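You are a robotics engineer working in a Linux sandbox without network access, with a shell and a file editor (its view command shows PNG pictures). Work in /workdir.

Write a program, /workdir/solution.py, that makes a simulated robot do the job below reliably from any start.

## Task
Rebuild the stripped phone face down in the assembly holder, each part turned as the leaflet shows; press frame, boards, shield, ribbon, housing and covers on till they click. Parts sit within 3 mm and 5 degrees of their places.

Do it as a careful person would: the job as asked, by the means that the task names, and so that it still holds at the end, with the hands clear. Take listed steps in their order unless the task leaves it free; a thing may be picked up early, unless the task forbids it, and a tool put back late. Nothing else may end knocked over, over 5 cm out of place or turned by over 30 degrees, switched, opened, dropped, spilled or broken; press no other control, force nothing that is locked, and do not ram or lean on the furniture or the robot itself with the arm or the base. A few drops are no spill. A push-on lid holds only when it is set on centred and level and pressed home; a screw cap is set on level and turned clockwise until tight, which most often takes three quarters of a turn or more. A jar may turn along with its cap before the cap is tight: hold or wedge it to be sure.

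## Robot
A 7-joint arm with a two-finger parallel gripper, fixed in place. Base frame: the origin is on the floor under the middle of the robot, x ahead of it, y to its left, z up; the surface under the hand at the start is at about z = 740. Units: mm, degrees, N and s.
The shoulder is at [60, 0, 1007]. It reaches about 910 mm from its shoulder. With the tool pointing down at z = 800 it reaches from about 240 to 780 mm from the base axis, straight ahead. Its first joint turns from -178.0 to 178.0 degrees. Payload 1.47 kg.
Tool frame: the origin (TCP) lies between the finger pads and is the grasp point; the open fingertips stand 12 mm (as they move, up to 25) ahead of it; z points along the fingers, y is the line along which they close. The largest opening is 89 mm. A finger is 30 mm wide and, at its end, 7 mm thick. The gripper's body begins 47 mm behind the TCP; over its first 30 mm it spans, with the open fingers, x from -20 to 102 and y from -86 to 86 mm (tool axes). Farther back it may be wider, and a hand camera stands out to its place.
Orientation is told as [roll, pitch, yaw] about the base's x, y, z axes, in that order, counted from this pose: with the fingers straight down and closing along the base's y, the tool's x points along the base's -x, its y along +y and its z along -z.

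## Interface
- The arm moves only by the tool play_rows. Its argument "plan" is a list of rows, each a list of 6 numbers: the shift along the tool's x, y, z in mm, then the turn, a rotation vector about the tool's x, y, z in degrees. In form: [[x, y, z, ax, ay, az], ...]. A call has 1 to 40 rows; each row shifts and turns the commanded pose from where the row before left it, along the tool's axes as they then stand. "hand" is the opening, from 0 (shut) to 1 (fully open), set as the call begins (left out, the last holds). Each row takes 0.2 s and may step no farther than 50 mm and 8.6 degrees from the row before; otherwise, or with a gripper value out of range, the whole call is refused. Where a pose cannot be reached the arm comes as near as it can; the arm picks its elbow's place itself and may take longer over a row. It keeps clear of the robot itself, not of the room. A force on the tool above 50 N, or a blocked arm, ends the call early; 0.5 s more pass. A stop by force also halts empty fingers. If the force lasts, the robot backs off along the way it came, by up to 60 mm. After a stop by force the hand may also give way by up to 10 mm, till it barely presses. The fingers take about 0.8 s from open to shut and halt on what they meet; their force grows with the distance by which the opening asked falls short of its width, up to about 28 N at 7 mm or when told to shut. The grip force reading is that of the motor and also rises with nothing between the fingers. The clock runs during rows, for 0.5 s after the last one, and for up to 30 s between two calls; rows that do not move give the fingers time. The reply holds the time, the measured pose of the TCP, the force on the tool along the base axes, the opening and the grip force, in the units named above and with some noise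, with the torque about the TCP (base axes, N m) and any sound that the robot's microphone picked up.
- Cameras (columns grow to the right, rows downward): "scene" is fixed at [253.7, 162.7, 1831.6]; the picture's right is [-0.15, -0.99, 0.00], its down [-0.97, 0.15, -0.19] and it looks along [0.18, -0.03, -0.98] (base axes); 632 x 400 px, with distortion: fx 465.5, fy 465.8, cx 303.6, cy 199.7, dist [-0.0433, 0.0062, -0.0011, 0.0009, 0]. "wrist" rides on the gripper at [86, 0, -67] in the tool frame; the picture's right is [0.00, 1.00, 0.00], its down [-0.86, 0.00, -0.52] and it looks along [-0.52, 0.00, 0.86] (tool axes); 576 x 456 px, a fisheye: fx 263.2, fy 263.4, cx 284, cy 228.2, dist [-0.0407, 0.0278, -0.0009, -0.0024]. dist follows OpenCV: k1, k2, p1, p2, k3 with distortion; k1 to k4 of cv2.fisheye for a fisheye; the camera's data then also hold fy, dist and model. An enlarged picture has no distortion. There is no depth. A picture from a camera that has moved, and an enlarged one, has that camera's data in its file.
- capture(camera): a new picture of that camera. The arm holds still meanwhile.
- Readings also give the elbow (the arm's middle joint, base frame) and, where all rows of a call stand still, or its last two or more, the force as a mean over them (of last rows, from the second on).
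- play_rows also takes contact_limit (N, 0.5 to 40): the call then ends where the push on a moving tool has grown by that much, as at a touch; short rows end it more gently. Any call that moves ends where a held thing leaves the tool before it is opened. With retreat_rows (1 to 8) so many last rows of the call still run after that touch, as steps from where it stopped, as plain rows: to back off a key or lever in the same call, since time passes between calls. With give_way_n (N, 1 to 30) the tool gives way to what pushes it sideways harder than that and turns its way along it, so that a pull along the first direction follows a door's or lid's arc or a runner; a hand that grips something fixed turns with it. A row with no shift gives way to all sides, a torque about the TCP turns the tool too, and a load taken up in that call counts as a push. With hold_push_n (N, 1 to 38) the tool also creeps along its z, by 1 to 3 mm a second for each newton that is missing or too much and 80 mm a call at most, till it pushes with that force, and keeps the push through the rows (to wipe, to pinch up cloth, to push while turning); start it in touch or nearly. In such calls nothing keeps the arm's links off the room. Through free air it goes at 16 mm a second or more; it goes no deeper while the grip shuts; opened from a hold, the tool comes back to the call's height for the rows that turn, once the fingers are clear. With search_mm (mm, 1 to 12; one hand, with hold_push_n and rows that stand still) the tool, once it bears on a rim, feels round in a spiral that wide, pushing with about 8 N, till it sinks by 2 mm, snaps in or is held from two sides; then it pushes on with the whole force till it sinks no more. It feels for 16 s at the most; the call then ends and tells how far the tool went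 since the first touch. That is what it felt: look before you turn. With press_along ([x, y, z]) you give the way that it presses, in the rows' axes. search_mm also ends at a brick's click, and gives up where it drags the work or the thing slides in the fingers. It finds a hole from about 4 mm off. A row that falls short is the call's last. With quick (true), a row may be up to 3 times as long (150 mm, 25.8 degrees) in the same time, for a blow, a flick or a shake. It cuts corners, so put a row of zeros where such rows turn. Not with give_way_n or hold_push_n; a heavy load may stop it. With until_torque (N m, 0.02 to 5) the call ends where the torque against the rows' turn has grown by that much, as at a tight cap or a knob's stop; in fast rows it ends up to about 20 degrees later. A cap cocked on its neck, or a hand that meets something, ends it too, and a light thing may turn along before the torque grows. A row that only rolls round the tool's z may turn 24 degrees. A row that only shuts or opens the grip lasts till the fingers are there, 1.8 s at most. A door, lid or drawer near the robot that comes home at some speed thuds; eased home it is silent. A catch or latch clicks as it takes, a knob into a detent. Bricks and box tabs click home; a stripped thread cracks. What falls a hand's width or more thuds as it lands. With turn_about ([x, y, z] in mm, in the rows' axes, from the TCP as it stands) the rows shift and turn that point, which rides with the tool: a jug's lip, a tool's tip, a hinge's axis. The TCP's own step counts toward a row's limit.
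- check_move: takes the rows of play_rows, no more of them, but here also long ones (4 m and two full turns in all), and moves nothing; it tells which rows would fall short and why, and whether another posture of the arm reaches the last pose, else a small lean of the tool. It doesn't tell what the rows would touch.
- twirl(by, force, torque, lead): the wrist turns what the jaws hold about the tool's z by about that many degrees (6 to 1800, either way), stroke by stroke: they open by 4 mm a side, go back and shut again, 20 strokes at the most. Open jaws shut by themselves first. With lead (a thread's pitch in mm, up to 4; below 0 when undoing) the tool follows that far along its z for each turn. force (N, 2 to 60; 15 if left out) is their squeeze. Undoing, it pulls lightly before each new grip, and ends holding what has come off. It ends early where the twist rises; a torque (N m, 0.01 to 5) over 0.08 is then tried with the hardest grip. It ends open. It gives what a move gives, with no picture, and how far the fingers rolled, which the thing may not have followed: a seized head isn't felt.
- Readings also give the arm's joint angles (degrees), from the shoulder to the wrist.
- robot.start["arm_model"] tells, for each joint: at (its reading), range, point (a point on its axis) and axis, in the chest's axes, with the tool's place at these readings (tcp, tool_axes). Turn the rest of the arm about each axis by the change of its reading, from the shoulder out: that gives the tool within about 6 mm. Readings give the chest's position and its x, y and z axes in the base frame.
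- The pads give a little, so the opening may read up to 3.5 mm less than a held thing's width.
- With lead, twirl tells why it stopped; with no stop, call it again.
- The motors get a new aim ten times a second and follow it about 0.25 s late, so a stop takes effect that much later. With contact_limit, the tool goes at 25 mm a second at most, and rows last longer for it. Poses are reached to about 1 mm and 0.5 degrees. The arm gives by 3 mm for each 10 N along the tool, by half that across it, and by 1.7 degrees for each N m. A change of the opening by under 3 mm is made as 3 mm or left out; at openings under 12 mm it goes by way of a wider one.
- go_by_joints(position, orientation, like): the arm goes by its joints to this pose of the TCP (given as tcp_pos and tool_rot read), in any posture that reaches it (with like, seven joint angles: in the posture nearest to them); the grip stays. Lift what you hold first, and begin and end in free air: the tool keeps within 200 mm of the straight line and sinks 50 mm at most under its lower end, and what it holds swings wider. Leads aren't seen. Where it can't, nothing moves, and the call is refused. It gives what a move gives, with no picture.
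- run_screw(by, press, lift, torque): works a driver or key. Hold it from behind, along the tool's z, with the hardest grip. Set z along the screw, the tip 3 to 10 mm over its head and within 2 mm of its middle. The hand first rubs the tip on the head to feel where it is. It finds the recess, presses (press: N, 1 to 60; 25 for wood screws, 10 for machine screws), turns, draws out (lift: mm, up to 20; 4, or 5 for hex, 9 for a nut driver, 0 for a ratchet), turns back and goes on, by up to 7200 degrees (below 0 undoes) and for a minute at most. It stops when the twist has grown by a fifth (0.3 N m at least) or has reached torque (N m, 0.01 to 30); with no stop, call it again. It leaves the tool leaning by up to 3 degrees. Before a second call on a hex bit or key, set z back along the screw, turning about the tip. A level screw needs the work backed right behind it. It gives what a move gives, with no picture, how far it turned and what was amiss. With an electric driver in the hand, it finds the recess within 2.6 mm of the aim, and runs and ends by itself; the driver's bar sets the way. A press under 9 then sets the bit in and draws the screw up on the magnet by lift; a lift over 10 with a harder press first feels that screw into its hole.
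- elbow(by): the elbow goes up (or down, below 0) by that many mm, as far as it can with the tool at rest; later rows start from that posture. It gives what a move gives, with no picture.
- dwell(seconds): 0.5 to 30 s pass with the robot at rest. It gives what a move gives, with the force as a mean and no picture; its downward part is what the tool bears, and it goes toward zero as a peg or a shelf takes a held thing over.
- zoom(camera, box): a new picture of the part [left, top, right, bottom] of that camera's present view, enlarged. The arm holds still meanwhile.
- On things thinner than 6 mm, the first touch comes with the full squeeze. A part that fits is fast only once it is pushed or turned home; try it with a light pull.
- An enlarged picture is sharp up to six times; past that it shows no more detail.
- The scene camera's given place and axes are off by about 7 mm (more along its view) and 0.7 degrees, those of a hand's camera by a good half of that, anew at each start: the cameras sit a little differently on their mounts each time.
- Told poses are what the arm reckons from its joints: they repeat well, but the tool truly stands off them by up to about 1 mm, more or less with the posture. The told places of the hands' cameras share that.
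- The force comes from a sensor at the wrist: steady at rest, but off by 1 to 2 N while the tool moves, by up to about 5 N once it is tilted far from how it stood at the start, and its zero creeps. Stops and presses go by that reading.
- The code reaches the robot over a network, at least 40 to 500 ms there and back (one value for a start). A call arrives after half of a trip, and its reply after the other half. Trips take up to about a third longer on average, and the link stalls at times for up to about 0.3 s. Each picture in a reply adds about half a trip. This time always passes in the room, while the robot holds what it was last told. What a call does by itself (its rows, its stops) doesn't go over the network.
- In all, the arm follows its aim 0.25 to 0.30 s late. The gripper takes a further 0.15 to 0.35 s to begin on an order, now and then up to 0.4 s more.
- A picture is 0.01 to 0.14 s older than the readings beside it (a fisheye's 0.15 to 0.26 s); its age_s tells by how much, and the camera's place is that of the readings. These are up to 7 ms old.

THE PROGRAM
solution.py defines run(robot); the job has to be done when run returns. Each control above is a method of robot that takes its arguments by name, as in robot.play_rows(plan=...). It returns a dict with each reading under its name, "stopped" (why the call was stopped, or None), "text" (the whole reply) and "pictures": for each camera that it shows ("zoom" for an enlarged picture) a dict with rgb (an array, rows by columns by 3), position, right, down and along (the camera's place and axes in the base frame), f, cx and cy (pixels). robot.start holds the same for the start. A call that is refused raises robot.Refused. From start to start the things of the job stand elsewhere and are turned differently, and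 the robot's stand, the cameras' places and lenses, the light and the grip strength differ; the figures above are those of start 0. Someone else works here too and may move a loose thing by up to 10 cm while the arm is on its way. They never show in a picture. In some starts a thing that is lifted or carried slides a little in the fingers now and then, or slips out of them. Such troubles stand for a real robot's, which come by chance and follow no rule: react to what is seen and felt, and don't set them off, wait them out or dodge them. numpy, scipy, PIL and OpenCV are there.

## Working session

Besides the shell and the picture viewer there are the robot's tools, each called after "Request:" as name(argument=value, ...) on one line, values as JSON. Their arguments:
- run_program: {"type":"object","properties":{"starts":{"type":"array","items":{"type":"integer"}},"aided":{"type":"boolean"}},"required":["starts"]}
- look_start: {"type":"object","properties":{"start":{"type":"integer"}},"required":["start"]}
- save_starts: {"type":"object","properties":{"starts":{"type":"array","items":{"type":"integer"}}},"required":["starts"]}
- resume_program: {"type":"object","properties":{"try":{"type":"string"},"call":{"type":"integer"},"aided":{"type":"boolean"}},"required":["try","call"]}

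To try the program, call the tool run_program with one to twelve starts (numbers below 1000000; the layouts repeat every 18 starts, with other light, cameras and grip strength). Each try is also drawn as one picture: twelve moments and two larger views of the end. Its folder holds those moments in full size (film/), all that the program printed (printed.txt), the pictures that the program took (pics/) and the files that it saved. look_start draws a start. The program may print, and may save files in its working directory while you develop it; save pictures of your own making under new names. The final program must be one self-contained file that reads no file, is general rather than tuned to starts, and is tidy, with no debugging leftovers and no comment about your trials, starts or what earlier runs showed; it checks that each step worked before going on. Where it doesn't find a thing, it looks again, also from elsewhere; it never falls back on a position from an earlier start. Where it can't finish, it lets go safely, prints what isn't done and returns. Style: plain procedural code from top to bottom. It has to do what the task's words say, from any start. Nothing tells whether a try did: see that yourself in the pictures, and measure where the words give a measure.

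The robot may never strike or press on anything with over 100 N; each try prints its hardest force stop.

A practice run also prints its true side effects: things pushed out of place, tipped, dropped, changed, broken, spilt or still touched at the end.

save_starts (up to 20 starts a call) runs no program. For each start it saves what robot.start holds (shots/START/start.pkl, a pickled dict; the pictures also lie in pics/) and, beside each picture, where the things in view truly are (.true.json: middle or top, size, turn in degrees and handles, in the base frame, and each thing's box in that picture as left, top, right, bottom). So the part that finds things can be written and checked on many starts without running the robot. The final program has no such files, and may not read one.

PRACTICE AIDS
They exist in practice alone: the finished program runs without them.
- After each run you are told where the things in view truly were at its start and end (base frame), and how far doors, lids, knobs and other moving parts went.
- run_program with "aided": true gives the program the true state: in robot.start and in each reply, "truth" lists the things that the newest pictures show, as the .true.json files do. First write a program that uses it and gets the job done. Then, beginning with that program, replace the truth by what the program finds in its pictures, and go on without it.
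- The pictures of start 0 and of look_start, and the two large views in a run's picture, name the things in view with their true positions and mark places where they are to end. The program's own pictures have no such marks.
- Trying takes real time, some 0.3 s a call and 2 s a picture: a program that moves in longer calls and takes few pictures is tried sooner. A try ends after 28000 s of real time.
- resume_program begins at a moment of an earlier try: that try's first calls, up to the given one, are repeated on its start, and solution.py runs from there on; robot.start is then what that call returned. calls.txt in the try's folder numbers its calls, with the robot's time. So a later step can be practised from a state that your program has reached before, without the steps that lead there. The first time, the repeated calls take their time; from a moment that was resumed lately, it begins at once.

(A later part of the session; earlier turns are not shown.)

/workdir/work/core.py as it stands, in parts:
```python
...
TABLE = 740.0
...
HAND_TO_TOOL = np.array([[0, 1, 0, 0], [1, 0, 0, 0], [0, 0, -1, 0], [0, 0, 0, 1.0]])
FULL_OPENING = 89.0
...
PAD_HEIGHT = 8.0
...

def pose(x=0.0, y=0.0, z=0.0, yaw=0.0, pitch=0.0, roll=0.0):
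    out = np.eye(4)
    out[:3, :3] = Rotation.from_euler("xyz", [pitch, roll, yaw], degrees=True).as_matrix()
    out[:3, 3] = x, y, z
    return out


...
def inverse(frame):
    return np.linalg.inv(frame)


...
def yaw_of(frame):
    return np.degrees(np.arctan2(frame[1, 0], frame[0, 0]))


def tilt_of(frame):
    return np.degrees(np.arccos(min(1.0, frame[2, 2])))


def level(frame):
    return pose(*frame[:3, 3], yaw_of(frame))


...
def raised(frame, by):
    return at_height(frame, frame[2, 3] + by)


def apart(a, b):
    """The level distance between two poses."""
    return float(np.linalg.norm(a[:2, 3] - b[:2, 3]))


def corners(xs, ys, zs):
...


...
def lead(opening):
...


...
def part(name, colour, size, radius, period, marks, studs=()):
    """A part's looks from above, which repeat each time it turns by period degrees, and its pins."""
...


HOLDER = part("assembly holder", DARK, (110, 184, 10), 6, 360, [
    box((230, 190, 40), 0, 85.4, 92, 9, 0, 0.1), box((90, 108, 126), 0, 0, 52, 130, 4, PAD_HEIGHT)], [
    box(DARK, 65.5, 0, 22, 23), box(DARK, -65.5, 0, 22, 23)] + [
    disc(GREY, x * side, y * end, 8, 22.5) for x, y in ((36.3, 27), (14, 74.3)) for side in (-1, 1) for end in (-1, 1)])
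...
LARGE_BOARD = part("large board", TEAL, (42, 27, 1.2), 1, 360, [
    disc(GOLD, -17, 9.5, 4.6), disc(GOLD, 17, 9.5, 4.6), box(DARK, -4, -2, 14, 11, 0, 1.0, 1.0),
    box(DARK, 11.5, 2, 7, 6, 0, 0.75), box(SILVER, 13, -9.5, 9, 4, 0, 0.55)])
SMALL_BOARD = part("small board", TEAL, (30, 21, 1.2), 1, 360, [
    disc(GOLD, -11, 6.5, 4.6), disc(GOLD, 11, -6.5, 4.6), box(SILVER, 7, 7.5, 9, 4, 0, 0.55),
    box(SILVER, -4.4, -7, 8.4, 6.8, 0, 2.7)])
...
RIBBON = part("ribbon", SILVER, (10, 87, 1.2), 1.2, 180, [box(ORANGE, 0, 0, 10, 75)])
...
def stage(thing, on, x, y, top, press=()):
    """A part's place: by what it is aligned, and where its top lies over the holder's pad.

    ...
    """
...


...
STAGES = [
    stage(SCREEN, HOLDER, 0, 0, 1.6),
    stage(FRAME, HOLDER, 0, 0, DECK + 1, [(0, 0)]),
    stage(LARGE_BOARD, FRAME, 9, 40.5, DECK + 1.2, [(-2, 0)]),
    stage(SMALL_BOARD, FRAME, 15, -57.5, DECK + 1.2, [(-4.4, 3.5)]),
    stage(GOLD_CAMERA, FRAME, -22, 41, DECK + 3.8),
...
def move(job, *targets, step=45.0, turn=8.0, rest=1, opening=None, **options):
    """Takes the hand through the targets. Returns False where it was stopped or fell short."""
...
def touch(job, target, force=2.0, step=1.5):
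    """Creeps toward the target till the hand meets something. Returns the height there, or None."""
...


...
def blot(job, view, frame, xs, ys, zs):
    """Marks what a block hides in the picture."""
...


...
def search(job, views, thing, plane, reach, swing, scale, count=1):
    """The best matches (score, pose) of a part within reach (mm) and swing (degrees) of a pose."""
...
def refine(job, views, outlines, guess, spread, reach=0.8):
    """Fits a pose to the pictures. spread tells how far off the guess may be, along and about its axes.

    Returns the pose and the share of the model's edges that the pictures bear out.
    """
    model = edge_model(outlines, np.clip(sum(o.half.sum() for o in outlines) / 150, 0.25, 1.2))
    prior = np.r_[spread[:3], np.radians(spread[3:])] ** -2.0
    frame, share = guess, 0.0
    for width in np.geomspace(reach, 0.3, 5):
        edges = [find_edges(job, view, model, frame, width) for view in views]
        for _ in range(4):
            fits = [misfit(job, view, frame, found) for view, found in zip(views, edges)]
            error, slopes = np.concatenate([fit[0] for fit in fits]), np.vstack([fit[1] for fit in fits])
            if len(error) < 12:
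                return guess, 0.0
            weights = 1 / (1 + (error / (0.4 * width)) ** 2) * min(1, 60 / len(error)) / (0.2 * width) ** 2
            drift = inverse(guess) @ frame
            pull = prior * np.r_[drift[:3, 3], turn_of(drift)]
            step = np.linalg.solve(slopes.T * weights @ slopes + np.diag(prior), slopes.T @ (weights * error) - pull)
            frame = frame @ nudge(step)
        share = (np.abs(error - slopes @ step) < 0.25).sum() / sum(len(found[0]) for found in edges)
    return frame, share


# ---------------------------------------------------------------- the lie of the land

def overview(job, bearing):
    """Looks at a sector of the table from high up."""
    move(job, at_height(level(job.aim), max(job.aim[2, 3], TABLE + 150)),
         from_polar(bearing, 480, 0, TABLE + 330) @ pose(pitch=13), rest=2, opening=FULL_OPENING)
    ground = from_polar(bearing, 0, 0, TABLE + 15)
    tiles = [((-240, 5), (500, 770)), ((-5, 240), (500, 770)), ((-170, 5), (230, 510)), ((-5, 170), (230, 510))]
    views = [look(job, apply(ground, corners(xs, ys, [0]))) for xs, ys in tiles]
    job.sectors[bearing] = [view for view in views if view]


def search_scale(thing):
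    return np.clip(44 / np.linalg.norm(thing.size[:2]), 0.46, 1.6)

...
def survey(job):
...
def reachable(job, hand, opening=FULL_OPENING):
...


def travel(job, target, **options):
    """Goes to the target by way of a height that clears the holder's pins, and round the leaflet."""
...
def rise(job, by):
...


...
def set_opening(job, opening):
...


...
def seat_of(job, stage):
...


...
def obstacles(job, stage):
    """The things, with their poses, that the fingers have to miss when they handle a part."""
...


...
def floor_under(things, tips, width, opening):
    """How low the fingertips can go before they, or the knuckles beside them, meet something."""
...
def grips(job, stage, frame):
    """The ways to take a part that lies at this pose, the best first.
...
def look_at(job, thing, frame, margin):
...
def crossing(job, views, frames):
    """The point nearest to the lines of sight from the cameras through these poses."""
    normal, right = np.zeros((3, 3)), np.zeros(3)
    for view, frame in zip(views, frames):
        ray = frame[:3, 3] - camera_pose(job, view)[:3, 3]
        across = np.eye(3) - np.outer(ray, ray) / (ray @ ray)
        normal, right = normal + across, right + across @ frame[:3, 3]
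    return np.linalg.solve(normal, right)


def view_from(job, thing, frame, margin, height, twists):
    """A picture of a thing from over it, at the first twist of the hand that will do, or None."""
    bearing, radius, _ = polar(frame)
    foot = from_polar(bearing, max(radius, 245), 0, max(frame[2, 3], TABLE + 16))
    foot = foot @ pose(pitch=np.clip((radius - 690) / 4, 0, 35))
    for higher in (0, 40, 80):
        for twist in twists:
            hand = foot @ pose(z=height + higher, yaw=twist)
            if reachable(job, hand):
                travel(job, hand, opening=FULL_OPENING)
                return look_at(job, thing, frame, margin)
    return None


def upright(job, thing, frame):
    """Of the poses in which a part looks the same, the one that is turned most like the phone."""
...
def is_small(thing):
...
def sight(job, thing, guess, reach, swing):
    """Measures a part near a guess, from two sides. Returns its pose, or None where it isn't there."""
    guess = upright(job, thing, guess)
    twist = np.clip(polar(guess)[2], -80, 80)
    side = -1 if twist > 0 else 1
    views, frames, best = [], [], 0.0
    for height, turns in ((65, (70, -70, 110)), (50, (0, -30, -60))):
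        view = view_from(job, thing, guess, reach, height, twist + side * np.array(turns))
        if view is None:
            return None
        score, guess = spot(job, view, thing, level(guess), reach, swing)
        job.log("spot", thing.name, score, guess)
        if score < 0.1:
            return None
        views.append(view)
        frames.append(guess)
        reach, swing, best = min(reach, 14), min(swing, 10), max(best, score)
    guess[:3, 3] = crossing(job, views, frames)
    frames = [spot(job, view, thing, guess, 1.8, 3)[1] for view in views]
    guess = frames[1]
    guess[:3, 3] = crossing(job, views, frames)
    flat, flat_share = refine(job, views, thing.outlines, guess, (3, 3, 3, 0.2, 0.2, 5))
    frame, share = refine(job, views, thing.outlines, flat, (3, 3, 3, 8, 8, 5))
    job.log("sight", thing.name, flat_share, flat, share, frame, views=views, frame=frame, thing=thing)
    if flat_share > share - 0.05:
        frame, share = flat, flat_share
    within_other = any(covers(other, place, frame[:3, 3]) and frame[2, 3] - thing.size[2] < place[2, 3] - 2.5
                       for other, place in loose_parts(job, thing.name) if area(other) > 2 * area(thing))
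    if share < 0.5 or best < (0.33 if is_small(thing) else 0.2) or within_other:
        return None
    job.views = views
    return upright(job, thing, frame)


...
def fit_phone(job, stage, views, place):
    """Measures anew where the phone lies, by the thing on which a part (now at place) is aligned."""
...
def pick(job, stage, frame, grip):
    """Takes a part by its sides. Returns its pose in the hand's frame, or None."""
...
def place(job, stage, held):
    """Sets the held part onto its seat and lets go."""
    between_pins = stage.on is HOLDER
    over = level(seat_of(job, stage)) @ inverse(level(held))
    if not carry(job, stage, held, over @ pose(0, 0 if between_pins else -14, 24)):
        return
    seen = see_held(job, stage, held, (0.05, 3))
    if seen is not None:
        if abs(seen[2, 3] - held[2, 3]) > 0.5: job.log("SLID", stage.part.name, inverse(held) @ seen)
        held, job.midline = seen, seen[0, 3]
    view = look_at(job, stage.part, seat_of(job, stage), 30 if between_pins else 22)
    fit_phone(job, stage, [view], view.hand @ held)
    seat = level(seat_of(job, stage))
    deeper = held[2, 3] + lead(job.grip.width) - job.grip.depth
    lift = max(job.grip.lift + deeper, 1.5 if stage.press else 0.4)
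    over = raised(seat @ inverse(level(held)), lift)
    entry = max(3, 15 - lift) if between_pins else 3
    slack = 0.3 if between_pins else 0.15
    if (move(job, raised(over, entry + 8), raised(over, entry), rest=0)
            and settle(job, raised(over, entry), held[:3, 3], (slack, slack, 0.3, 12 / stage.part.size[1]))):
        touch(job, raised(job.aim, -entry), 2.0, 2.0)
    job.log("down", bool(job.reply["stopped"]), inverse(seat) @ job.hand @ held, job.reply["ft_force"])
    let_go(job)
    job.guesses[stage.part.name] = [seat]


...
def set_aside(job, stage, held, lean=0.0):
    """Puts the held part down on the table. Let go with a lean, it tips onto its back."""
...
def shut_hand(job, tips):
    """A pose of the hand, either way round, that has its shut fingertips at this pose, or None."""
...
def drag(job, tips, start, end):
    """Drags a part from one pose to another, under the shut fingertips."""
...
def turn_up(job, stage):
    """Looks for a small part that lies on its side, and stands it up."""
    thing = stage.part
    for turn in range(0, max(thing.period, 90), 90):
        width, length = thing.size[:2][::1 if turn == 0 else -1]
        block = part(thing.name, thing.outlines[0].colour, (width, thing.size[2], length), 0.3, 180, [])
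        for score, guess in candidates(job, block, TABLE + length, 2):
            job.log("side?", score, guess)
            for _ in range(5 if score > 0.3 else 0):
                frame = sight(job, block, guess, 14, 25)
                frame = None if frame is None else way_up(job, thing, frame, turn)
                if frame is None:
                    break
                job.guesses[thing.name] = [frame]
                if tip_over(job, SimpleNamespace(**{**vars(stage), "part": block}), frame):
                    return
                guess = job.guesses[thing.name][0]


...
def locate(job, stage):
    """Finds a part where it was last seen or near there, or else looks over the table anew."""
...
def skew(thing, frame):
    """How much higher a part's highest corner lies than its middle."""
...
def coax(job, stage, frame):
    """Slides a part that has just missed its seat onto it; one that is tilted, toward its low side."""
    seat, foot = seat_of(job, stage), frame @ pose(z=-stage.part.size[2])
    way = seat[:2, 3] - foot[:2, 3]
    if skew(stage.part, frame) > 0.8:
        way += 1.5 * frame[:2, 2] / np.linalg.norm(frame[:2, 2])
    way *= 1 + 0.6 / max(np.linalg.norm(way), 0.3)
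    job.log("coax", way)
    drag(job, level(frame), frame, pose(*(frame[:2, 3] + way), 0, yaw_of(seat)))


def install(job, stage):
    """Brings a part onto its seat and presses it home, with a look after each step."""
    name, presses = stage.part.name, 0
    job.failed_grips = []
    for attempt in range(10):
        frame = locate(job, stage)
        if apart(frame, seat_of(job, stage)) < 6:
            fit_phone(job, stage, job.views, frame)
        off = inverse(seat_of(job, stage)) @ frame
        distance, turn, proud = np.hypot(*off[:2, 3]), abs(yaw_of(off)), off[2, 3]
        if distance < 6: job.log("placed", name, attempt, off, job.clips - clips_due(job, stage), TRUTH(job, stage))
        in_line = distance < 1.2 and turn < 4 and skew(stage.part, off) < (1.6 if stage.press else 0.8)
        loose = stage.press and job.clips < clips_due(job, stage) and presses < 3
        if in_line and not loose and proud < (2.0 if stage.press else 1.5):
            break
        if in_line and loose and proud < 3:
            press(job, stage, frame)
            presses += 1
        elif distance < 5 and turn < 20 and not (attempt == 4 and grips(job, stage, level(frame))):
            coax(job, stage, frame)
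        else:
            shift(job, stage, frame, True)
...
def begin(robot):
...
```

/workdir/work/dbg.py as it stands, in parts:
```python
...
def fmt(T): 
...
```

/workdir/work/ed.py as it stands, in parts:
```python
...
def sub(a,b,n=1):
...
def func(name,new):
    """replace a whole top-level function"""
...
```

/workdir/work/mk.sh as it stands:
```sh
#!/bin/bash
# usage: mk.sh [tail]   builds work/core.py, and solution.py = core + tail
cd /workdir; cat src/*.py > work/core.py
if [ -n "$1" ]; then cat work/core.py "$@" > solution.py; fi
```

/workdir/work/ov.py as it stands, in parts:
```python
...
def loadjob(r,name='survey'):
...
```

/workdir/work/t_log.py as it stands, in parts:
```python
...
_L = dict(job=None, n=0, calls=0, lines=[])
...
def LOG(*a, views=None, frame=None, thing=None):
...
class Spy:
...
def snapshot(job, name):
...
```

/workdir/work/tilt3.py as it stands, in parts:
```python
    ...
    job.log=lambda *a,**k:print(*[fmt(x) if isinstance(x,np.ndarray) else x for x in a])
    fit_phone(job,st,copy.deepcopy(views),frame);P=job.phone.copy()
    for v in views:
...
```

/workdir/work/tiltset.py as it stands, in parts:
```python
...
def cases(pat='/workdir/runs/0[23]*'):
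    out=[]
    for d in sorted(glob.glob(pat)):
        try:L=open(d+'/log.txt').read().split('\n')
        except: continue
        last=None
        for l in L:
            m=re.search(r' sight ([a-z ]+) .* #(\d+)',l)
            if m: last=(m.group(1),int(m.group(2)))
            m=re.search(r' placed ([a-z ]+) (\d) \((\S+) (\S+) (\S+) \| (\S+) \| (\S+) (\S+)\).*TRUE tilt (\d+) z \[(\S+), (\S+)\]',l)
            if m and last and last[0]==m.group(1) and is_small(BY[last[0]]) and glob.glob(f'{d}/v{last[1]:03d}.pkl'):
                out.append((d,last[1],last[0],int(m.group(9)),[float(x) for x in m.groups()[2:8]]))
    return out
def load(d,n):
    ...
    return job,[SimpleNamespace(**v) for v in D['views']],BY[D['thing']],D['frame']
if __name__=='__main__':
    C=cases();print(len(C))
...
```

View /workdir/work/t.png

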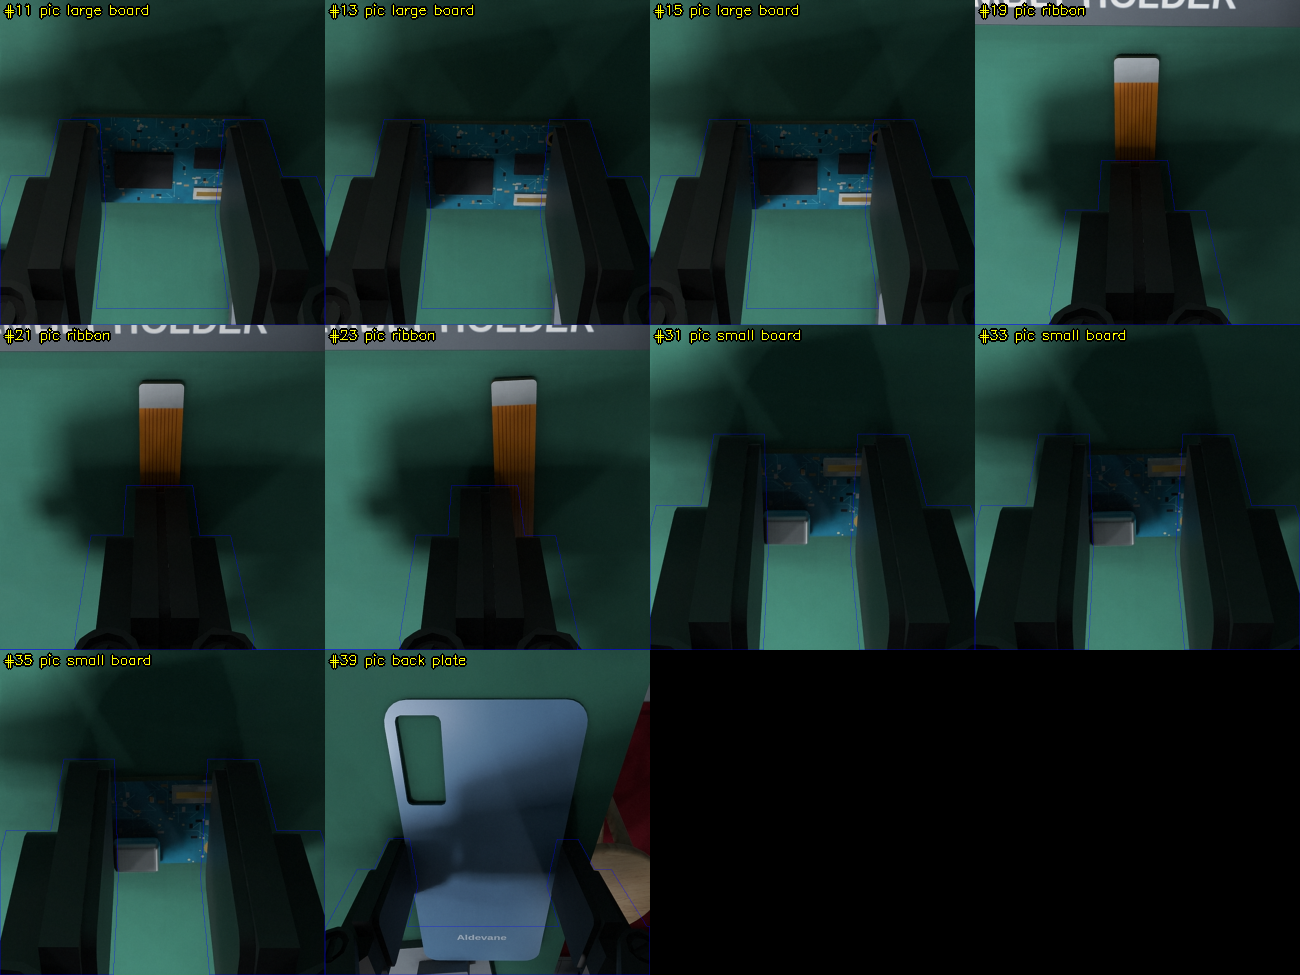

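```bash
cd /workdir; cat > work/tilt4.py <<'E'
from tiltset import *
def fit_tilted(job,views,thing,flat):
    radius=np.linalg.norm(thing.size[:2])/2
    lean=min(16,np.degrees(7/radius));reach=max(1.2,radius/18)
    starts=[flat]+[flat@pose(yaw=t)@pose(pitch=lean)@pose(yaw=-t) for t in range(0,360,45)]
    fits=[refine(job,views,thing.outlines,s,(5,5,8,8,8,5),reach) for s in starts]
    print(np.array([f[1] for f in fits]))
    best=max(fits,key=lambda x:x[1])
    return refine(job,views,thing.outlines,best[0],(3,3,3,8,8,5))
for r,n in (('025_start10',82),('025_start10',83),('035_start36',109),('035_start36',110),('035_start36',112),('035_start36',113),('035_start36',111),('024_start0',57)):
    job,views,thing,frame=load('/workdir/runs/'+r,n);t=time.time()
    f,s=fit_tilted(job,views,thing,level(frame));print(r,n,'%.2f'%s,fmt(f),time.time()-t)
E
cd work; python3 tilt4.py; python3 - <<'E'
import re,glob,numpy as np,collections
S=collections.defaultdict(list)
for d in glob.glob('/workdir/runs/03[45]*/log.txt'):
    L=open(d).read().split('\n')
    for i,l in enumerate(L):
        m=re.search(r' sight ([a-z ]+) (\S+) \(.*\) (\S+) \(',l)
        if m:
            nxt=' '.join(L[i+1:i+3]);ok='placed' if 'placed' in nxt else 'grip' if ' grip ' in nxt else 'other'
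            S[m.group(1),ok].append(max(float(m.group(2)),float(m.group(3))))
for k in sorted(S): print(k,len(S[k]),np.sort(S[k])[:4] if k[1]!='other' else np.sort(S[k])[::-1][:14])
E
```

```text
[0.34 0.34 0.31 0.35 0.33 0.28 0.34 0.35 0.38]
025_start10 82 0.38 (621.20 203.77 759.67 | -39.48 | 3.2 -2.8) 0.6987631320953369
[0.74 0.81 0.81 0.68 0.44 0.32 0.37 0.75 0.81]
025_start10 83 0.81 (619.51 204.30 752.18 | -39.66 | 4.6 0.2) 0.7099881172180176
[0.35 0.62 0.62 0.35 0.35 0.28 0.29 0.4  0.46]
035_start36 109 0.79 (544.07 -206.25 752.81 | -91.53 | 4.7 -0.2) 0.6907360553741455
[0.43 0.84 0.84 0.84 0.26 0.19 0.2  0.28 0.43]
035_start36 110 0.84 (544.30 -206.35 752.73 | -91.52 | 4.8 -0.0) 0.6597836017608643
[0.84 0.84 0.84 0.84 0.51 0.34 0.6  0.84 0.84]
035_start36 112 0.84 (544.24 -206.54 753.16 | -91.59 | 5.0 -0.0) 0.6950407028198242
[0.2  0.44 0.31 0.18 0.16 0.15 0.15 0.18 0.26]
035_start36 113 0.44 (543.94 -205.53 749.18 | -91.04 | 2.4 -0.7) 0.6433150768280029
[0.3  0.32 0.36 0.31 0.3  0.3  0.3  0.3  0.36]
035_start36 111 0.36 (460.38 -71.91 745.31 | -71.20 | 0.0 -0.4) 0.6293854713439941
[0.57 0.57 0.57 0.57 0.57 0.57 0.57 0.57 0.57]
024_start0 57 0.57 (473.17 79.49 766.98 | -127.47 | -0.1 0.2) 0.3662850856781006
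('back plate', 'grip') 12 [0.74 0.75 0.76 0.78]
('back plate', 'other') 13 [0.41 0.39 0.36 0.34 0.34 0.32 0.26 0.25 0.22 0.18 0.15 0.14 0.06]
('back plate', 'placed') 22 [0.68 0.68 0.77 0.79]
('battery', 'grip') 12 [0.82 0.83 0.84 0.85]
('battery', 'other') 3 [0.29 0.28 0.25]
('battery', 'placed') 12 [0.78 0.82 0.82 0.84]
('ear speaker', 'grip') 13 [0.87 0.89 0.92 0.92]
('ear speaker', 'placed') 17 [0.79 0.81 0.86 0.86]
('frame', 'grip') 13 [0.66 0.68 0.71 0.74]
('frame', 'placed') 26 [0.67 0.69 0.69 0.69]
('gold camera', 'grip') 13 [0.69 0.86 0.96 0.96]
('gold camera', 'other') 4 [1.   0.63 0.54 0.52]
('gold camera', 'placed') 14 [0.7 0.9 0.9 0.9]
('headphone jack', 'grip') 12 [0.89 0.95 0.96 0.96]
('headphone jack', 'placed') 12 [0.78 0.81 0.88 0.89]
('housing', 'grip') 12 [0.74 0.76 0.82 0.82]
('housing', 'placed') 24 [0.59 0.61 0.66 0.67]
('large board', 'grip') 13 [0.75 0.8  0.82 0.95]
('large board', 'placed') 26 [0.8  0.81 0.81 0.81]
('large camera', 'grip') 13 [0.79 0.86 0.97 0.97]
('large camera', 'other') 12 [0.9  0.85 0.84 0.8  0.78 0.76 0.63 0.62 0.62 0.62 0.49 0.45]
('large camera', 'placed') 13 [0.82 0.85 0.87 0.89]
('lens cover', 'grip') 11 [0.91 0.94 0.94 0.96]
('lens cover', 'placed') 22 [0.78 0.92 0.95 0.96]
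('loudspeaker', 'grip') 13 [0.8  0.97 0.98 0.99]
('loudspeaker', 'other') 13 [0.54 0.48 0.47 0.46 0.44 0.44 0.44 0.42 0.41 0.4  0.37 0.33 0.33]
('loudspeaker', 'placed') 16 [0.81 0.81 0.86 0.87]
('ribbon', 'grip') 12 [0.86 0.87 0.87 0.87]
('ribbon', 'placed') 24 [0.83 0.83 0.86 0.86]
('screen', 'grip') 13 [0.69 0.71 0.75 0.76]
('screen', 'placed') 13 [0.67 0.68 0.72 0.75]
('selfie camera', 'grip') 20 [0.77 0.8  0.83 0.93]
('selfie camera', 'other') 7 [1.   1.   1.   1.   1.   1.   0.73]
('selfie camera', 'placed') 13 [0.79 0.82 0.85 0.85]
('shield', 'grip') 12 [0.9  0.92 0.93 0.95]
('shield', 'placed') 24 [0.77 0.81 0.87 0.92]
('small board', 'grip') 13 [0.79 0.82 0.84 0.88]
('small board', 'placed') 27 [0.72 0.75 0.76 0.76]
('vibration motor', 'grip') 13 [0.86 0.89 0.9  0.91]
('vibration motor', 'placed') 17 [0.6  0.63 0.67 0.77]
```

```bash
cd /workdir; cp -r src work/src_v4; cd work; cat > e1.py <<'E'
from ed import *
func('tilt_of','''
def tilt_of(frame):
    return np.degrees(np.arccos(min(1.0, frame[2, 2])))
''')
sub('''        share = (np.abs(error - slopes @ step) < 0.25).sum() / sum(len(found[0]) for found in edges)
    return frame, share
''','''        share = (np.abs(error - slopes @ step) < 0.25).sum() / sum(len(found[0]) for found in edges)
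    return frame, share


def measure(job, views, thing, guess):
    """Fits a part's pose, level unless a tilt suits the pictures clearly better. Returns it and its share."""
    radius = np.linalg.norm(thing.size[:2]) / 2
    tilts = [pose(yaw=way) @ pose(pitch=min(16, 400 / radius)) @ pose(yaw=-way) for way in range(0, 360, 45)]
    frame, share = refine(job, views, thing.outlines, level(guess), (3, 3, 3, 0.2, 0.2, 5))
    while share < 0.93:
        fits = [refine(job, views, thing.outlines, frame @ tilt, (5, 5, 8, 8, 8, 5), max(1.2, radius / 15))
                for tilt in [np.eye(4)] + tilts]
        tilted = refine(job, views, thing.outlines, max(fits, key=lambda fit: fit[1])[0], (3, 3, 3, 8, 8, 5))
        if tilted[1] < share + 0.05:
            break
        frame, share = tilted
    return frame, share
''')
sub('''    flat, flat_share = refine(job, views, thing.outlines, guess, (3, 3, 3, 0.2, 0.2, 5))
    frame, share = refine(job, views, thing.outlines, flat, (3, 3, 3, 8, 8, 5))
    job.log("sight", thing.name, flat_share, flat, share, frame, views=views, frame=frame, thing=thing)
    if flat_share > share - 0.05:
        frame, share = flat, flat_share
''','''    frame, share = measure(job, views, thing, guess)
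    job.log("sight", thing.name, best, share, frame, views=views, frame=frame, thing=thing)
''')
sub('''    if share < 0.5 or best < (0.33 if is_small(thing) else 0.2) or within_other:
''','''    least_score, least_share = (0.33, 0.64) if is_small(thing) else (0.2, 0.5)
    if best < least_score or share < least_share or within_other:
''')
sub('''            if reachable(job, hand):
                travel(job, hand, opening=FULL_OPENING)
                return look_at(job, thing, frame, margin)
''','''            if reachable(job, hand) and travel(job, hand, opening=FULL_OPENING):
                return look_at(job, thing, frame, margin)
''')
sub("view = view_from(job, thing, guess, reach, height, twist + side * np.array(turns))","view = view_from(job, thing, guess, max(reach, 19), height, twist + side * np.array(turns))")
sub('''        normal, right = normal + across, right + across @ frame[:3, 3]
    return np.linalg.solve(normal, right)
''','''        normal, right = normal + across, right + across @ frame[:3, 3]
    return np.linalg.solve(normal + 1e-4 * np.eye(3), right + 1e-4 * frames[-1][:3, 3])
''')
func('fit_phone','''
def find_phone(job, stage, views, place):
    """Where the phone lies in these pictures, by the thing on which a part (now at place) is aligned."""
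    stack = [(HOLDER, pose(z=-PAD_HEIGHT))] + [(other.part, other.seat) for other in job.placed]
    first = [thing.name for thing, _ in stack].index(stage.on.name)
    views = [altered(view, free=view.free.copy()) for view in views]
    for thing, frame in [(thing, job.phone @ seat) for thing, seat in stack[first + 1:]] + [(stage.part, place)]:
        half = thing.size[:2] / 2 + 0.9
        for view in views:
            blot(job, view, frame, (-half[0], half[0]), (-half[1], half[1]), (-thing.size[2], 0.3))
    guess, spread = job.phone @ stack[first][1], (1, 1, 0.02, 0.02, 0.02, 0.3)
    fits = [refine(job, views, stage.on.outlines, guess @ pose(*start), spread)
            for start in corners((0, -1.2, 1.2), (0, -1.2, 1.2), [0])]
    frame, share = max(fits, key=lambda fit: fit[1] - 0.02 * apart(fit[0], guess))
    job.log("base", stage.on.name, fits[0][1], share, inverse(guess) @ frame)
    return frame @ inverse(stack[first][1]) if share > 0.4 else job.phone


def inspect(job, stage, frame):
    """Measures a part near its seat anew, also with each of the last pictures lined up with the phone."""
    job.phone = find_phone(job, stage, job.views, frame)
    lined_up = [altered(view, told=job.phone @ inverse(find_phone(job, stage, [view], frame)) @ view.told)
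                for view in job.views]
    plain, closer = (measure(job, views, stage.part, frame) for views in (job.views, lined_up))
    job.log("inspect", plain[1], inverse(seat_of(job, stage)) @ plain[0], closer[1], inverse(seat_of(job, stage)) @ closer[0])
    return upright(job, stage.part, (closer if closer[1] > plain[1] - 0.03 else plain)[0])
''')
sub("    fit_phone(job, stage, [view], view.hand @ held)\n","    job.phone = find_phone(job, stage, [view], view.hand @ held)\n")
sub("            fit_phone(job, stage, job.views, frame)\n","            frame = inspect(job, stage, frame)\n")
sub('''def pose(x=0.0''','''def altered(thing, **changes):
    return SimpleNamespace(**{**vars(thing), **changes})


def pose(x=0.0''')
sub('SimpleNamespace(**{**vars(stage), "part": block})','altered(stage, part=block)')
sub("(1.6 if stage.press else 0.8)","(1.6 if stage.press else 0.6)")
sub("(2.0 if stage.press else 1.5)","(2.0 if stage.press else 1.2)")
sub("    if skew(stage.part, frame) > 0.8:","    if skew(stage.part, frame) > 0.6:")
E
python3 e1.py; ./mk.sh; cat > tilt5.py <<'E'
from tiltset import *
from ov import loadjob
from multiprocessing import Pool
def first(pat):
    out=[]
    for d in sorted(glob.glob(pat)):
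        L=open(d+'/log.txt').read().split('\n');last=None
        for l in L:
            m=re.search(r' sight ([a-z ]+) .* #(\d+)',l)
            if m: last=(m.group(1),int(m.group(2)))
            m=re.search(r' grip \((\S+) (\S+) (\S+) \| (\S+) ',l)
            if m: g=[float(x) for x in m.groups()]
            m=re.search(r' down \S+ \((\S+) (\S+) (\S+) \| (\S+) ',l)
            if m: dn=[float(x) for x in m.groups()]
            m=re.search(r' placed ([a-z ]+) (\d) .*TRUE tilt (\d+)',l)
            if m and last and last[0]==m.group(1): out.append((d,last[1],last[0],int(m.group(3)),int(m.group(2)),g,dn))
    return out
def one(c):
    job0,views,thing,frame=load(c[0],c[1])
    i=[s.part for s in STAGES].index(thing);st=STAGES[i]
    try: job=loadjob(c[0].split('/')[-1],STAGES[i-1].part.name.replace(' ','_') if i else 'strays')
    except Exception: return None
    job.views=views;f=inspect(job,st,frame);off=inverse(seat_of(job,st))@f
    return c,off,skew(thing,off)
if __name__=='__main__':
    C=[c for c in first('/workdir/runs/03[45]*') if c[2] in('gold camera','large camera','ear speaker','selfie camera','vibration motor','loudspeaker','headphone jack','battery')]
    R=[r for r in Pool(2).map(one,C) if r];pickle.dump(R,open('tilt5.pkl','wb'))
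    for c,off,sk in R:
        bad=sk>.6 or off[2,3]>1.2 or np.hypot(*off[:2,3])>1.2
        if bad!=(c[3]>0) or (c[3]==0 and (sk>.4 or off[2,3]>.7)): print('??',c[0][-11:],c[1:5],fmt(off),sk)
    for n in dict.fromkeys(c[2] for c in C):
        print(n)
        for c,off,sk in R:
            if c[2]==n and c[4]==1: print('   ',c[0][-2:],'tilt',c[3],'grip y %.0f turn %.0f'%(c[5][1] if abs(c[5][1])>abs(c[5][0]) else c[5][0],c[5][3]),'down',c[6][:3],'->',off[:2,3])
E
time OMP_NUM_THREADS=1 python3 tilt5.py
```

```text
gold camera
    16 tilt 0 grip y 6 turn 0 down [-0.25, 0.18, 5.17] -> [-0.28  0.16]
    t4 tilt 15 grip y 6 turn 0 down [-0.17, 0.0, 11.63] -> [-0.25  1.75]
    36 tilt 0 grip y 7 turn 0 down [-0.26, -0.18, 5.19] -> [-0.17  0.05]
    38 tilt 0 grip y 7 turn 0 down [-0.13, -0.08, 5.3] -> [0.16 0.02]
    39 tilt 0 grip y 7 turn 0 down [0.07, -0.05, 4.67] -> [0.24 0.32]
    42 tilt 0 grip y 7 turn 0 down [-0.25, 0.02, 3.89] -> [ 0.05 -0.32]
    43 tilt 0 grip y 7 turn 0 down [0.07, -0.18, 5.6] -> [-0.05 -0.11]
    44 tilt 0 grip y 7 turn 0 down [-0.18, 0.05, 5.19] -> [-0.18  0.36]
    45 tilt 0 grip y 7 turn 0 down [0.06, 0.01, 5.31] -> [ 0.21 -0.41]
    46 tilt 0 grip y 7 turn 0 down [0.17, -0.06, 4.87] -> [ 0.09 -0.29]
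    47 tilt 0 grip y 7 turn 0 down [0.01, -0.19, 5.06] -> [ 0.09 -0.23]
    50 tilt 0 grip y 7 turn 0 down [-0.13, 0.22, 5.93] -> [ 0.12 -0.29]
    51 tilt 0 grip y 7 turn 90 down [0.13, 0.2, 5.6] -> [-0.07 -0.12]
large camera
    16 tilt 0 grip y -5 turn 0 down [0.02, 0.5, 5.39] -> [0.08 0.23]
    t4 tilt 0 grip y -4 turn 0 down [-0.0, 0.13, 5.49] -> [-0.27 -0.26]
    36 tilt 0 grip y -5 turn 0 down [-0.05, -0.29, 5.62] -> [-0.18 -0.43]
    38 tilt 0 grip y -5 turn 0 down [-0.13, -0.04, 6.01] -> [-0.16 -0.41]
    39 tilt 0 grip y -4 turn 0 down [-0.14, 0.0, 5.03] -> [ 0.36 -0.22]
    42 tilt 0 grip y -5 turn 0 down [0.19, 0.3, 5.24] -> [-0.    0.29]
    43 tilt 0 grip y -5 turn 0 down [-0.1, 0.23, 5.77] -> [-0.    0.06]
    44 tilt 0 grip y -4 turn 0 down [-0.22, -0.38, 5.56] -> [-0.24 -0.1 ]
    45 tilt 0 grip y -5 turn 0 down [0.0, 0.1, 5.42] -> [-0.01 -0.33]
    46 tilt 0 grip y -5 turn 0 down [0.08, -0.43, 5.74] -> [-0.09  0.09]
    47 tilt 0 grip y -5 turn 0 down [-0.13, -0.33, 5.78] -> [-0.03 -0.38]
    50 tilt 0 grip y -5 turn 0 down [0.26, 0.25, 4.96] -> [0.13 0.17]
    51 tilt 0 grip y -5 turn 0 down [-0.11, 0.26, 4.85] -> [-0.43 -0.19]
ear speaker
    16 tilt 0 grip y -6 turn 0 down [-0.33, 0.05, 6.02] -> [-0.24 -0.12]
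    t4 tilt 0 grip y -5 turn 0 down [-0.2, 0.26, 6.1] -> [-0.4   0.02]
    36 tilt 0 grip y -5 turn 0 down [0.22, 0.13, 5.78] -> [-0.09 -0.23]
    38 tilt 0 grip y -6 turn 0 down [0.09, -0.15, 6.26] -> [ 0.1 -0.3]
    39 tilt 0 grip y -6 turn 0 down [0.06, 0.01, 6.02] -> [ 0.34 -0.42]
    42 tilt 0 grip y -6 turn 0 down [-0.21, 0.23, 6.3] -> [-0.1  -0.43]
    43 tilt 0 grip y 7 turn 0 down [-0.06, 0.06, 3.6] -> [0.06 0.37]
    44 tilt 0 grip y -5 turn 0 down [-0.21, 0.04, 6.34] -> [0.19 0.15]
    45 tilt 8 grip y -7 turn 0 down [0.32, -0.26, 6.58] -> [-1.33 -0.09]
    46 tilt 0 grip y -5 turn 0 down [-0.19, 0.27, 6.99] -> [-0.2  -0.16]
    47 tilt 0 grip y -6 turn 0 down [-0.02, 0.03, 6.3] -> [-0.03 -0.01]
    50 tilt 0 grip y -5 turn 0 down [0.03, -0.21, 6.05] -> [ 0.13 -0.13]
    51 tilt 0 grip y -5 turn 0 down [0.64, -0.18, 6.97] -> [ 0.35 -0.37]
selfie camera
    16 tilt 0 grip y -8 turn 0 down [-0.06, 0.24, 5.41] -> [ 0.1 -0. ]
    t4 tilt 0 grip y -7 turn 0 down [-0.42, 0.3, 5.1] -> [-0.29  0.08]
    36 tilt 0 grip y -8 turn 0 down [-0.02, 0.2, 5.32] -> [-0.71 -0.18]
    38 tilt 19 grip y -8 turn 0 down [0.03, -0.1, 6.41] -> [-0.52  0.08]
    39 tilt 0 grip y -8 turn 0 down [0.03, -0.06, 4.83] -> [-0.32  0.6 ]
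    42 tilt 0 grip y -8 turn 0 down [0.03, 0.16, 6.42] -> [ 0.48 -0.35]
    43 tilt 0 grip y -8 turn 0 down [-0.2, 0.04, 6.57] -> [-0.28  0.59]
    44 tilt 0 grip y -7 turn 0 down [-0.3, -0.0, 5.31] -> [-0.61  0.28]
    45 tilt 0 grip y -9 turn 0 down [0.18, 0.14, 4.82] -> [-0.39  0.27]
    46 tilt 0 grip y -8 turn 0 down [-0.16, 0.0, 3.91] -> [-0.06 -0.01]
    47 tilt 0 grip y -8 turn 0 down [0.34, 0.03, 5.82] -> [0.19 0.24]
    51 tilt 0 grip y -8 turn 0 down [0.18, 0.2, 6.06] -> [-0.23  0.41]
vibration motor
    16 tilt 0 grip y 0 turn 0 down [-0.13, 0.17, 4.56] -> [0.06 0.37]
    t4 tilt 0 grip y 0 turn 0 down [-0.08, -0.06, 4.35] -> [0.33 0.28]
    36 tilt 23 grip y 0 turn 0 down [-0.01, -0.08, 4.86] -> [-0.44  0.03]
    38 tilt 0 grip y 0 turn 0 down [-0.06, 0.06, 5.0] -> [ 0.44 -0.02]
    39 tilt 0 grip y 0 turn 0 down [-0.11, 0.2, 4.55] -> [-0.21  0.31]
    42 tilt 0 grip y 0 turn 0 down [-0.26, 0.44, 4.57] -> [ 0.02 -0.1 ]
    43 tilt 21 grip y 0 turn 0 down [0.02, 0.0, 4.47] -> [-0.56  0.14]
    44 tilt 0 grip y 0 turn 0 down [-0.17, 0.6, 5.08] -> [-0.18  0.46]
    45 tilt 0 grip y 0 turn 0 down [0.09, -0.44, 5.14] -> [-0.02  0.03]
    46 tilt 0 grip y 0 turn 0 down [0.07, -0.05, 4.75] -> [0.01 0.38]
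    47 tilt 28 grip y 0 turn 0 down [0.05, -0.15, 5.11] -> [0.58 0.18]
    50 tilt 22 grip y 0 turn 0 down [-0.11, -0.05, 5.11] -> [-0.44  0.01]
    51 tilt 23 grip y 0 turn 0 down [-0.01, 0.2, 4.97] -> [-0.53  0.08]
loudspeaker
    t4 tilt 0 grip y 7 turn 0 down [-0.22, 0.09, 11.75] -> [-0.21  0.42]
    36 tilt 0 grip y 7 turn 0 down [0.17, -0.34, 4.79] -> [ 0.12 -0.25]
    38 tilt 0 grip y 7 turn 0 down [0.16, -0.0, 4.14] -> [-0.27 -0.84]
    39 tilt 0 grip y 8 turn 0 down [0.06, 0.19, 4.59] -> [ 0.25 -0.32]
    42 tilt 0 grip y 7 turn 0 down [-0.2, 0.4, 4.88] -> [-0.13  0.05]
    43 tilt 0 grip y 6 turn 0 down [-0.2, 0.1, 4.5] -> [-0.29 -0.25]
    44 tilt 8 grip y 8 turn 0 down [0.17, -0.23, 4.45] -> [-0.97  0.15]
    45 tilt 0 grip y 7 turn 0 down [0.24, -0.02, 4.71] -> [-0.07 -0.32]
    46 tilt 0 grip y 7 turn 0 down [-0.42, -0.26, 4.34] -> [-0.25  0.34]
    47 tilt 0 grip y 8 turn 0 down [-0.39, -0.27, 4.41] -> [-0.21  0.06]
    50 tilt 0 grip y 7 turn 0 down [-0.06, 0.25, 5.19] -> [-0.1   0.19]
    51 tilt 0 grip y 8 turn 0 down [-0.02, 0.03, 4.81] -> [-0.19  0.03]
headphone jack
    t4 tilt 0 grip y 7 turn 0 down [-0.14, -0.19, 6.86] -> [-0.39 -0.01]
    36 tilt 0 grip y 7 turn 0 down [-0.06, 0.0, 7.64] -> [-0.21 -0.46]
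    38 tilt 0 grip y 7 turn 0 down [-0.09, -0.06, 7.55] -> [-0.14 -0.37]
    39 tilt 0 grip y 7 turn 0 down [0.17, 0.05, 7.17] -> [0.27 0.06]
    42 tilt 0 grip y 7 turn 0 down [0.19, -0.32, 7.47] -> [-0.39  0.47]
    43 tilt 0 grip y 7 turn 0 down [0.14, 0.0, 7.77] -> [ 0.08 -0.12]
    44 tilt 0 grip y 7 turn 0 down [-0.01, 0.49, 7.89] -> [-0.29  0.1 ]
    45 tilt 0 grip y 6 turn 0 down [0.13, 0.02, 7.86] -> [ 0.07 -0.18]
    46 tilt 0 grip y 7 turn 0 down [0.08, 0.16, 7.8] -> [-0.32  0.23]
    47 tilt 0 grip y 7 turn 0 down [-0.18, -0.12, 7.49] -> [-0.04  0.07]
    50 tilt 0 grip y 7 turn 0 down [-0.06, -0.2, 7.57] -> [-0.34  0.37]
    51 tilt 0 grip y 7 turn 0 down [-0.02, -0.24, 8.19] -> [-0.4   0.02]
battery
    t4 tilt 0 grip y 2 turn 0 down [0.35, -0.09, 12.86] -> [ 0.06 -0.14]
    36 tilt 0 grip y 3 turn 0 down [0.34, 0.53, 2.12] -> [0.26 0.23]
    38 tilt 0 grip y 3 turn 0 down [-0.08, -0.07, 5.64] -> [ 0.16 -0.04]
    39 tilt 0 grip y 3 turn 0 down [0.02, -0.01, 5.06] -> [0.41 0.03]
    42 tilt 0 grip y 3 turn 0 down [0.02, 0.06, 5.77] -> [-0.12  0.27]
    43 tilt 0 grip y 2 turn 0 down [-0.01, 0.48, 6.02] -> [0.05 0.08]
    44 tilt 0 grip y 2 turn 0 down [-0.03, -0.14, 4.76] -> [-0.21  0.02]
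    45 tilt 0 grip y 3 turn 0 down [-0.08, 0.11, 5.12] -> [-0.04  0.07]
    46 tilt 0 grip y 2 turn 0 down [-0.25, 0.08, 1.65] -> [-0.42  0.42]
    47 tilt 0 grip y 3 turn 0 down [0.14, -0.15, 4.56] -> [-0.01 -0.14]
    50 tilt 0 grip y 3 turn 0 down [0.18, 0.15, 5.14] -> [ 0.07 -0.31]
    51 tilt 0 grip y 3 turn 0 down [0.16, 0.09, 4.6] -> [ 0.   -0.02]
real	1m34.542s
user	3m0.648s
sys	0m2.253s
```

```bash
cd /workdir; grep -B8 "down .* \(11.63\|11.75\|12.86\) " runs/034_start4/log.txt | cut -c1-150; grep -h " down " runs/03[45]*/log.txt | awk '{print $4}' | sort | uniq -c; cat work/t_go.py work/t_state.py | cut -c1-200; cat work/resume.py
```

```text
 222   470 sight gold camera 0.99 (390.99 463.22 759.12 | -31.11 | -0.1 -0.1) 0.99 (390.99 463.22 759.13 | -30.79 | -0.4 -0.7) #41
 222   470 grip (0.00 6.00 -6.50 | 0.00 | 0.0 0.0) True 5.79
 225   478 settle 1 [-0.09 -0.28  0.18  0.09]
 226   480 gripped 10.80 27.80 [0.5, -0.2, 0.4]
 227   480 held gold camera 0.97 0.97 (-0.05 -5.69 -18.62 | -0.13 | 0.0 -0.5) #42
 230   485 held gold camera 0.96 0.96 (-0.06 -5.65 -18.54 | -0.11 | 0.7 -0.2) #43
 231   485 base frame 0.97 0.97 (-0.05 -0.33 -0.01 | 0.11 | 0.0 -0.0) #44
 236   494 settle 4 [0.11 0.18 0.15 0.06]
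 237   495 down False (-0.17 0.00 11.63 | -0.06 | 0.9 0.0) [0.4, 0.0, 0.2]
--
 348   711 sight loudspeaker 0.99 (288.18 378.27 758.07 | -31.24 | -0.0 0.0) 0.99 (288.18 378.27 758.07 | -31.26 | 0.0 0.1) #73
 348   711 grip (0.00 7.00 -6.50 | 0.00 | 0.0 0.0) True 5.23
 352   721 settle 2 [0.17 0.15 0.08 0.16]
 353   724 gripped 16.80 28.00 [0.3, -0.6, 0.4]
 354   724 held loudspeaker 0.96 0.96 (-0.06 -6.95 -18.91 | 0.03 | 0.1 0.0) #74
 357   728 held loudspeaker 0.99 0.99 (-0.06 -6.95 -18.91 | 0.04 | 0.1 0.0) #75
 358   728 base frame 0.83 0.83 (-0.17 -0.10 0.01 | -0.01 | -0.0 0.0) #76
 361   734 settle 2 [0.09 0.08 0.   0.03]
 362   735 down False (-0.22 0.09 11.75 | -0.03 | 0.2 0.1) [0.5, -0.5, 0.2]
--
 396   801 sight battery 0.98 (471.74 198.37 757.91 | -47.16 | 0.0 -0.0) 0.98 (471.74 198.37 757.91 | -47.16 | 0.0 -0.1) #85
 396   801 grip (0.00 2.00 -6.50 | 0.00 | 0.0 0.0) True 5.22
 398   809 settle 0 [ 0.7   0.16  0.05 -0.06]
 399   811 gripped 56.00 27.90 [0.5, -0.3, 0.6]
 400   811 held battery 0.95 1.00 (-0.04 -1.33 -15.83 | -0.05 | 0.3 0.2) #86
 403   816 held battery 1.00 1.00 (-0.05 -1.46 -15.98 | -0.06 | 0.2 0.2) #87
 404   816 base frame 0.84 0.84 (0.05 0.05 -0.02 | 0.08 | -0.0 -0.0) #88
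 409   825 settle 4 [-0.07  0.09 -0.07 -0.05]
 410   826 down False (0.35 -0.09 12.86 | 0.05 | 0.1 0.1) [0.5, -0.5, -0.3]
    197 False
     15 True
def run(robot):
    job = restore(robot)
    try:
        for stage in STAGES:
            if stage not in job.placed:
                install(job, stage); snapshot(job, stage.part.name)
    except Exception:
        LOG(traceback.format_exc()[-600:])

import base64,zlib
_STATE=pickle.loads(zlib.decompress(base64.b64decode('eJzs3AmcXGWV//8AYVdEFExCls7a+76vVb13rb3W0lXVW5JOOnvIwiZKQNk0uLaO447bqDMqjAs6jnbccEFBxwVFZ4QRGxAdQBFBB/yfc55bnaAEmgR/4//1+rxfN53q29XVt6ur7vee5zn3Hl

def restore(robot):
    job = _L['job'] = SimpleNamespace(robot=Spy(robot), log=LOG, **_STATE)
    job.placed = [s for s in STAGES if s.part.name in job.placed]
    note(job, robot.start)
    return job
"""usage: resume.py RUN NAME  -> writes work/t_state.py with the job state embedded"""
import sys,pickle,base64,zlib
sys.path.insert(0,'/workdir/work')
run,name=sys.argv[1:3]
d=pickle.load(open(f'/workdir/runs/{run}/job_{name}.pkl','rb'))
d['sectors']={b:[] for b in d['sectors']}
import numpy as np
d.setdefault('clips',0);d['fisheye']=dict(d['fisheye']);d['fisheye']['rgb']=np.zeros_like(d['fisheye']['rgb'])
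open('/workdir/work/t_state.py','w').write('\nimport base64,zlib\n_STATE=pickle.loads(zlib.decompress(base64.b64decode(%r)))\n'%base64.b64encode(zlib.compress(pickle.dumps(d))).decode()+'''
def restore(robot):
    job = _L['job'] = SimpleNamespace(robot=Spy(robot), log=LOG, **_STATE)
    job.placed = [s for s in STAGES if s.part.name in job.placed]
    note(job, robot.start)
    return job
''')
for l in open(f'/workdir/runs/{run}/log.txt'):
    if 'SNAP '+name.replace('_',' ') in l: print(l)
```

```bash
cd /workdir/work; cat > e2.py <<'E'
from ed import *
func('coax','''
def coax(job, stage, frame):
    """Slides a part that has just missed its seat onto it; one that is tilted, toward its low side."""
    seat, foot, things = seat_of(job, stage), frame @ pose(z=-stage.part.size[2]), obstacles(job, stage)
    way = seat[:2, 3] - foot[:2, 3]
    if skew(stage.part, frame) > 0.6:
        way += 1.5 * frame[:2, 2] / np.linalg.norm(frame[:2, 2])
    way *= 1 + 0.6 / max(np.linalg.norm(way), 0.3)

    def cost(tips):
        floor = max(floor_under(things, place, 0, 0) for place in (tips, pose(*way) @ tips))
        return max(floor - seat[2, 3] + 0.5, 0) + 0.05 * apart(tips, frame) + 50 * (shut_hand(job, tips) is None)

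    tips = min((level(frame) @ pose(yaw=turn) @ pose(x, y)
                for turn in (0, 90) for x in (0, -4, 4) for y in range(-12, 13, 2)), key=cost)
    job.log("coax", way, inverse(level(frame)) @ tips, cost(tips))
    drag(job, tips, frame, pose(*(frame[:2, 3] + way), 0, yaw_of(seat)))
''')
E
python3 e2.py; cat > t_pinch2.py <<'E'
def run(robot):
  job = _L['job'] = begin(Spy(robot))
  try:
    survey(job); snapshot(job, 'survey')
    for thing in (LARGE_BOARD, SMALL_BOARD, RIBBON):
        stage = [s for s in STAGES if s.part is thing][0]
        frame = locate(job, stage)
        grip = grips(job, stage, level(frame))[0]
        held = pick(job, stage, level(frame), grip)
        job.grip = grip
        set_aside(job, stage, held)
        V = [dict(F=8), dict(F=20), dict(F=34), dict(F=15, sq=1.5), dict(F=10, lean=12), dict(F=25, lean=12), dict(F=15, turn=90), dict(F=3, special=1), dict(F=12, special=1)]
        for v in V:
            frame = level(locate(job, stage))
            turn, lean = v.get('turn', 0), v.get('lean', 0)
            if turn and thing is RIBBON: continue
            w = thing.size[turn // 90]
            x = y = 0; depth = frame[2, 3] - TABLE
            if v.get('special'):
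                if thing is RIBBON: y = 38
                elif thing is SMALL_BOARD: x, y, w, depth = -4.4, -7, 8.4, 0
                else: x, y, w, depth = -4, -2, 14, 0
            for flip in (0, 180):
                flat = frame @ pose(x, y) @ pose(yaw=turn + flip)
                tips = flat @ pose(0, 10 if lean else 0) @ pose(0, -15, -depth, pitch=lean) @ pose(0, 15)
                hand = tips @ pose(-job.midline, 0, lead(w + 4))
                if reachable(job, hand, w + 7): break
            travel(job, raised(hand, 25), opening=max(w + 4, 12.2))
            move(job, raised(hand, 5), rest=2)
            z = touch(job, raised(hand, -6))
            move(job, rest=10, hold_push_n=v['F'], press_along=((job.aim @ HAND_TO_TOOL)[:3, :3].T @ [0, 0, -1]).tolist())
            f0, z1 = job.reply['ft_force'], job.hand[2, 3]
            move(job, rest=7, opening=max(w - v.get('sq', 12), 0), hold_push_n=v['F'], press_along=((job.aim @ HAND_TO_TOOL)[:3, :3].T @ [0, 0, -1]).tolist())
            LOG('PINCH', thing.name, v, frame[2, 3], None if z is None else z - hand[2, 3], z1 - hand[2, 3], job.hand[2, 3] - hand[2, 3], f0, job.opening, job.reply['finger_force'], job.reply['ft_force'])
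            ok = move(job, raised(job.aim, 25), step=4, rest=3)
            job.aim = job.hand.copy()
            good = job.opening > w - 3 and job.reply['finger_force'] > 10 and ok
            LOG('LIFT', good, job.opening, job.reply['finger_force'])
            if good:
                ok = move(job, job.aim @ pose(40), job.aim, job.aim @ pose(0, 20), job.aim, rest=3)
                view = look_at(job, thing, job.hand @ inverse(hand) @ frame, 12)
                LOG('SHAKE', ok, job.opening, job.reply['finger_force'], views=[view], frame=job.hand @ inverse(hand) @ frame, thing=thing)
                move(job, raised(hand, 2))
                set_opening(job, w + 7)
                rise(job, 20)
  except Exception:
    LOG(traceback.format_exc()[-600:])
E
./mk.sh work/t_log.py work/t_pinch2.py
```

```text
(no output)
```

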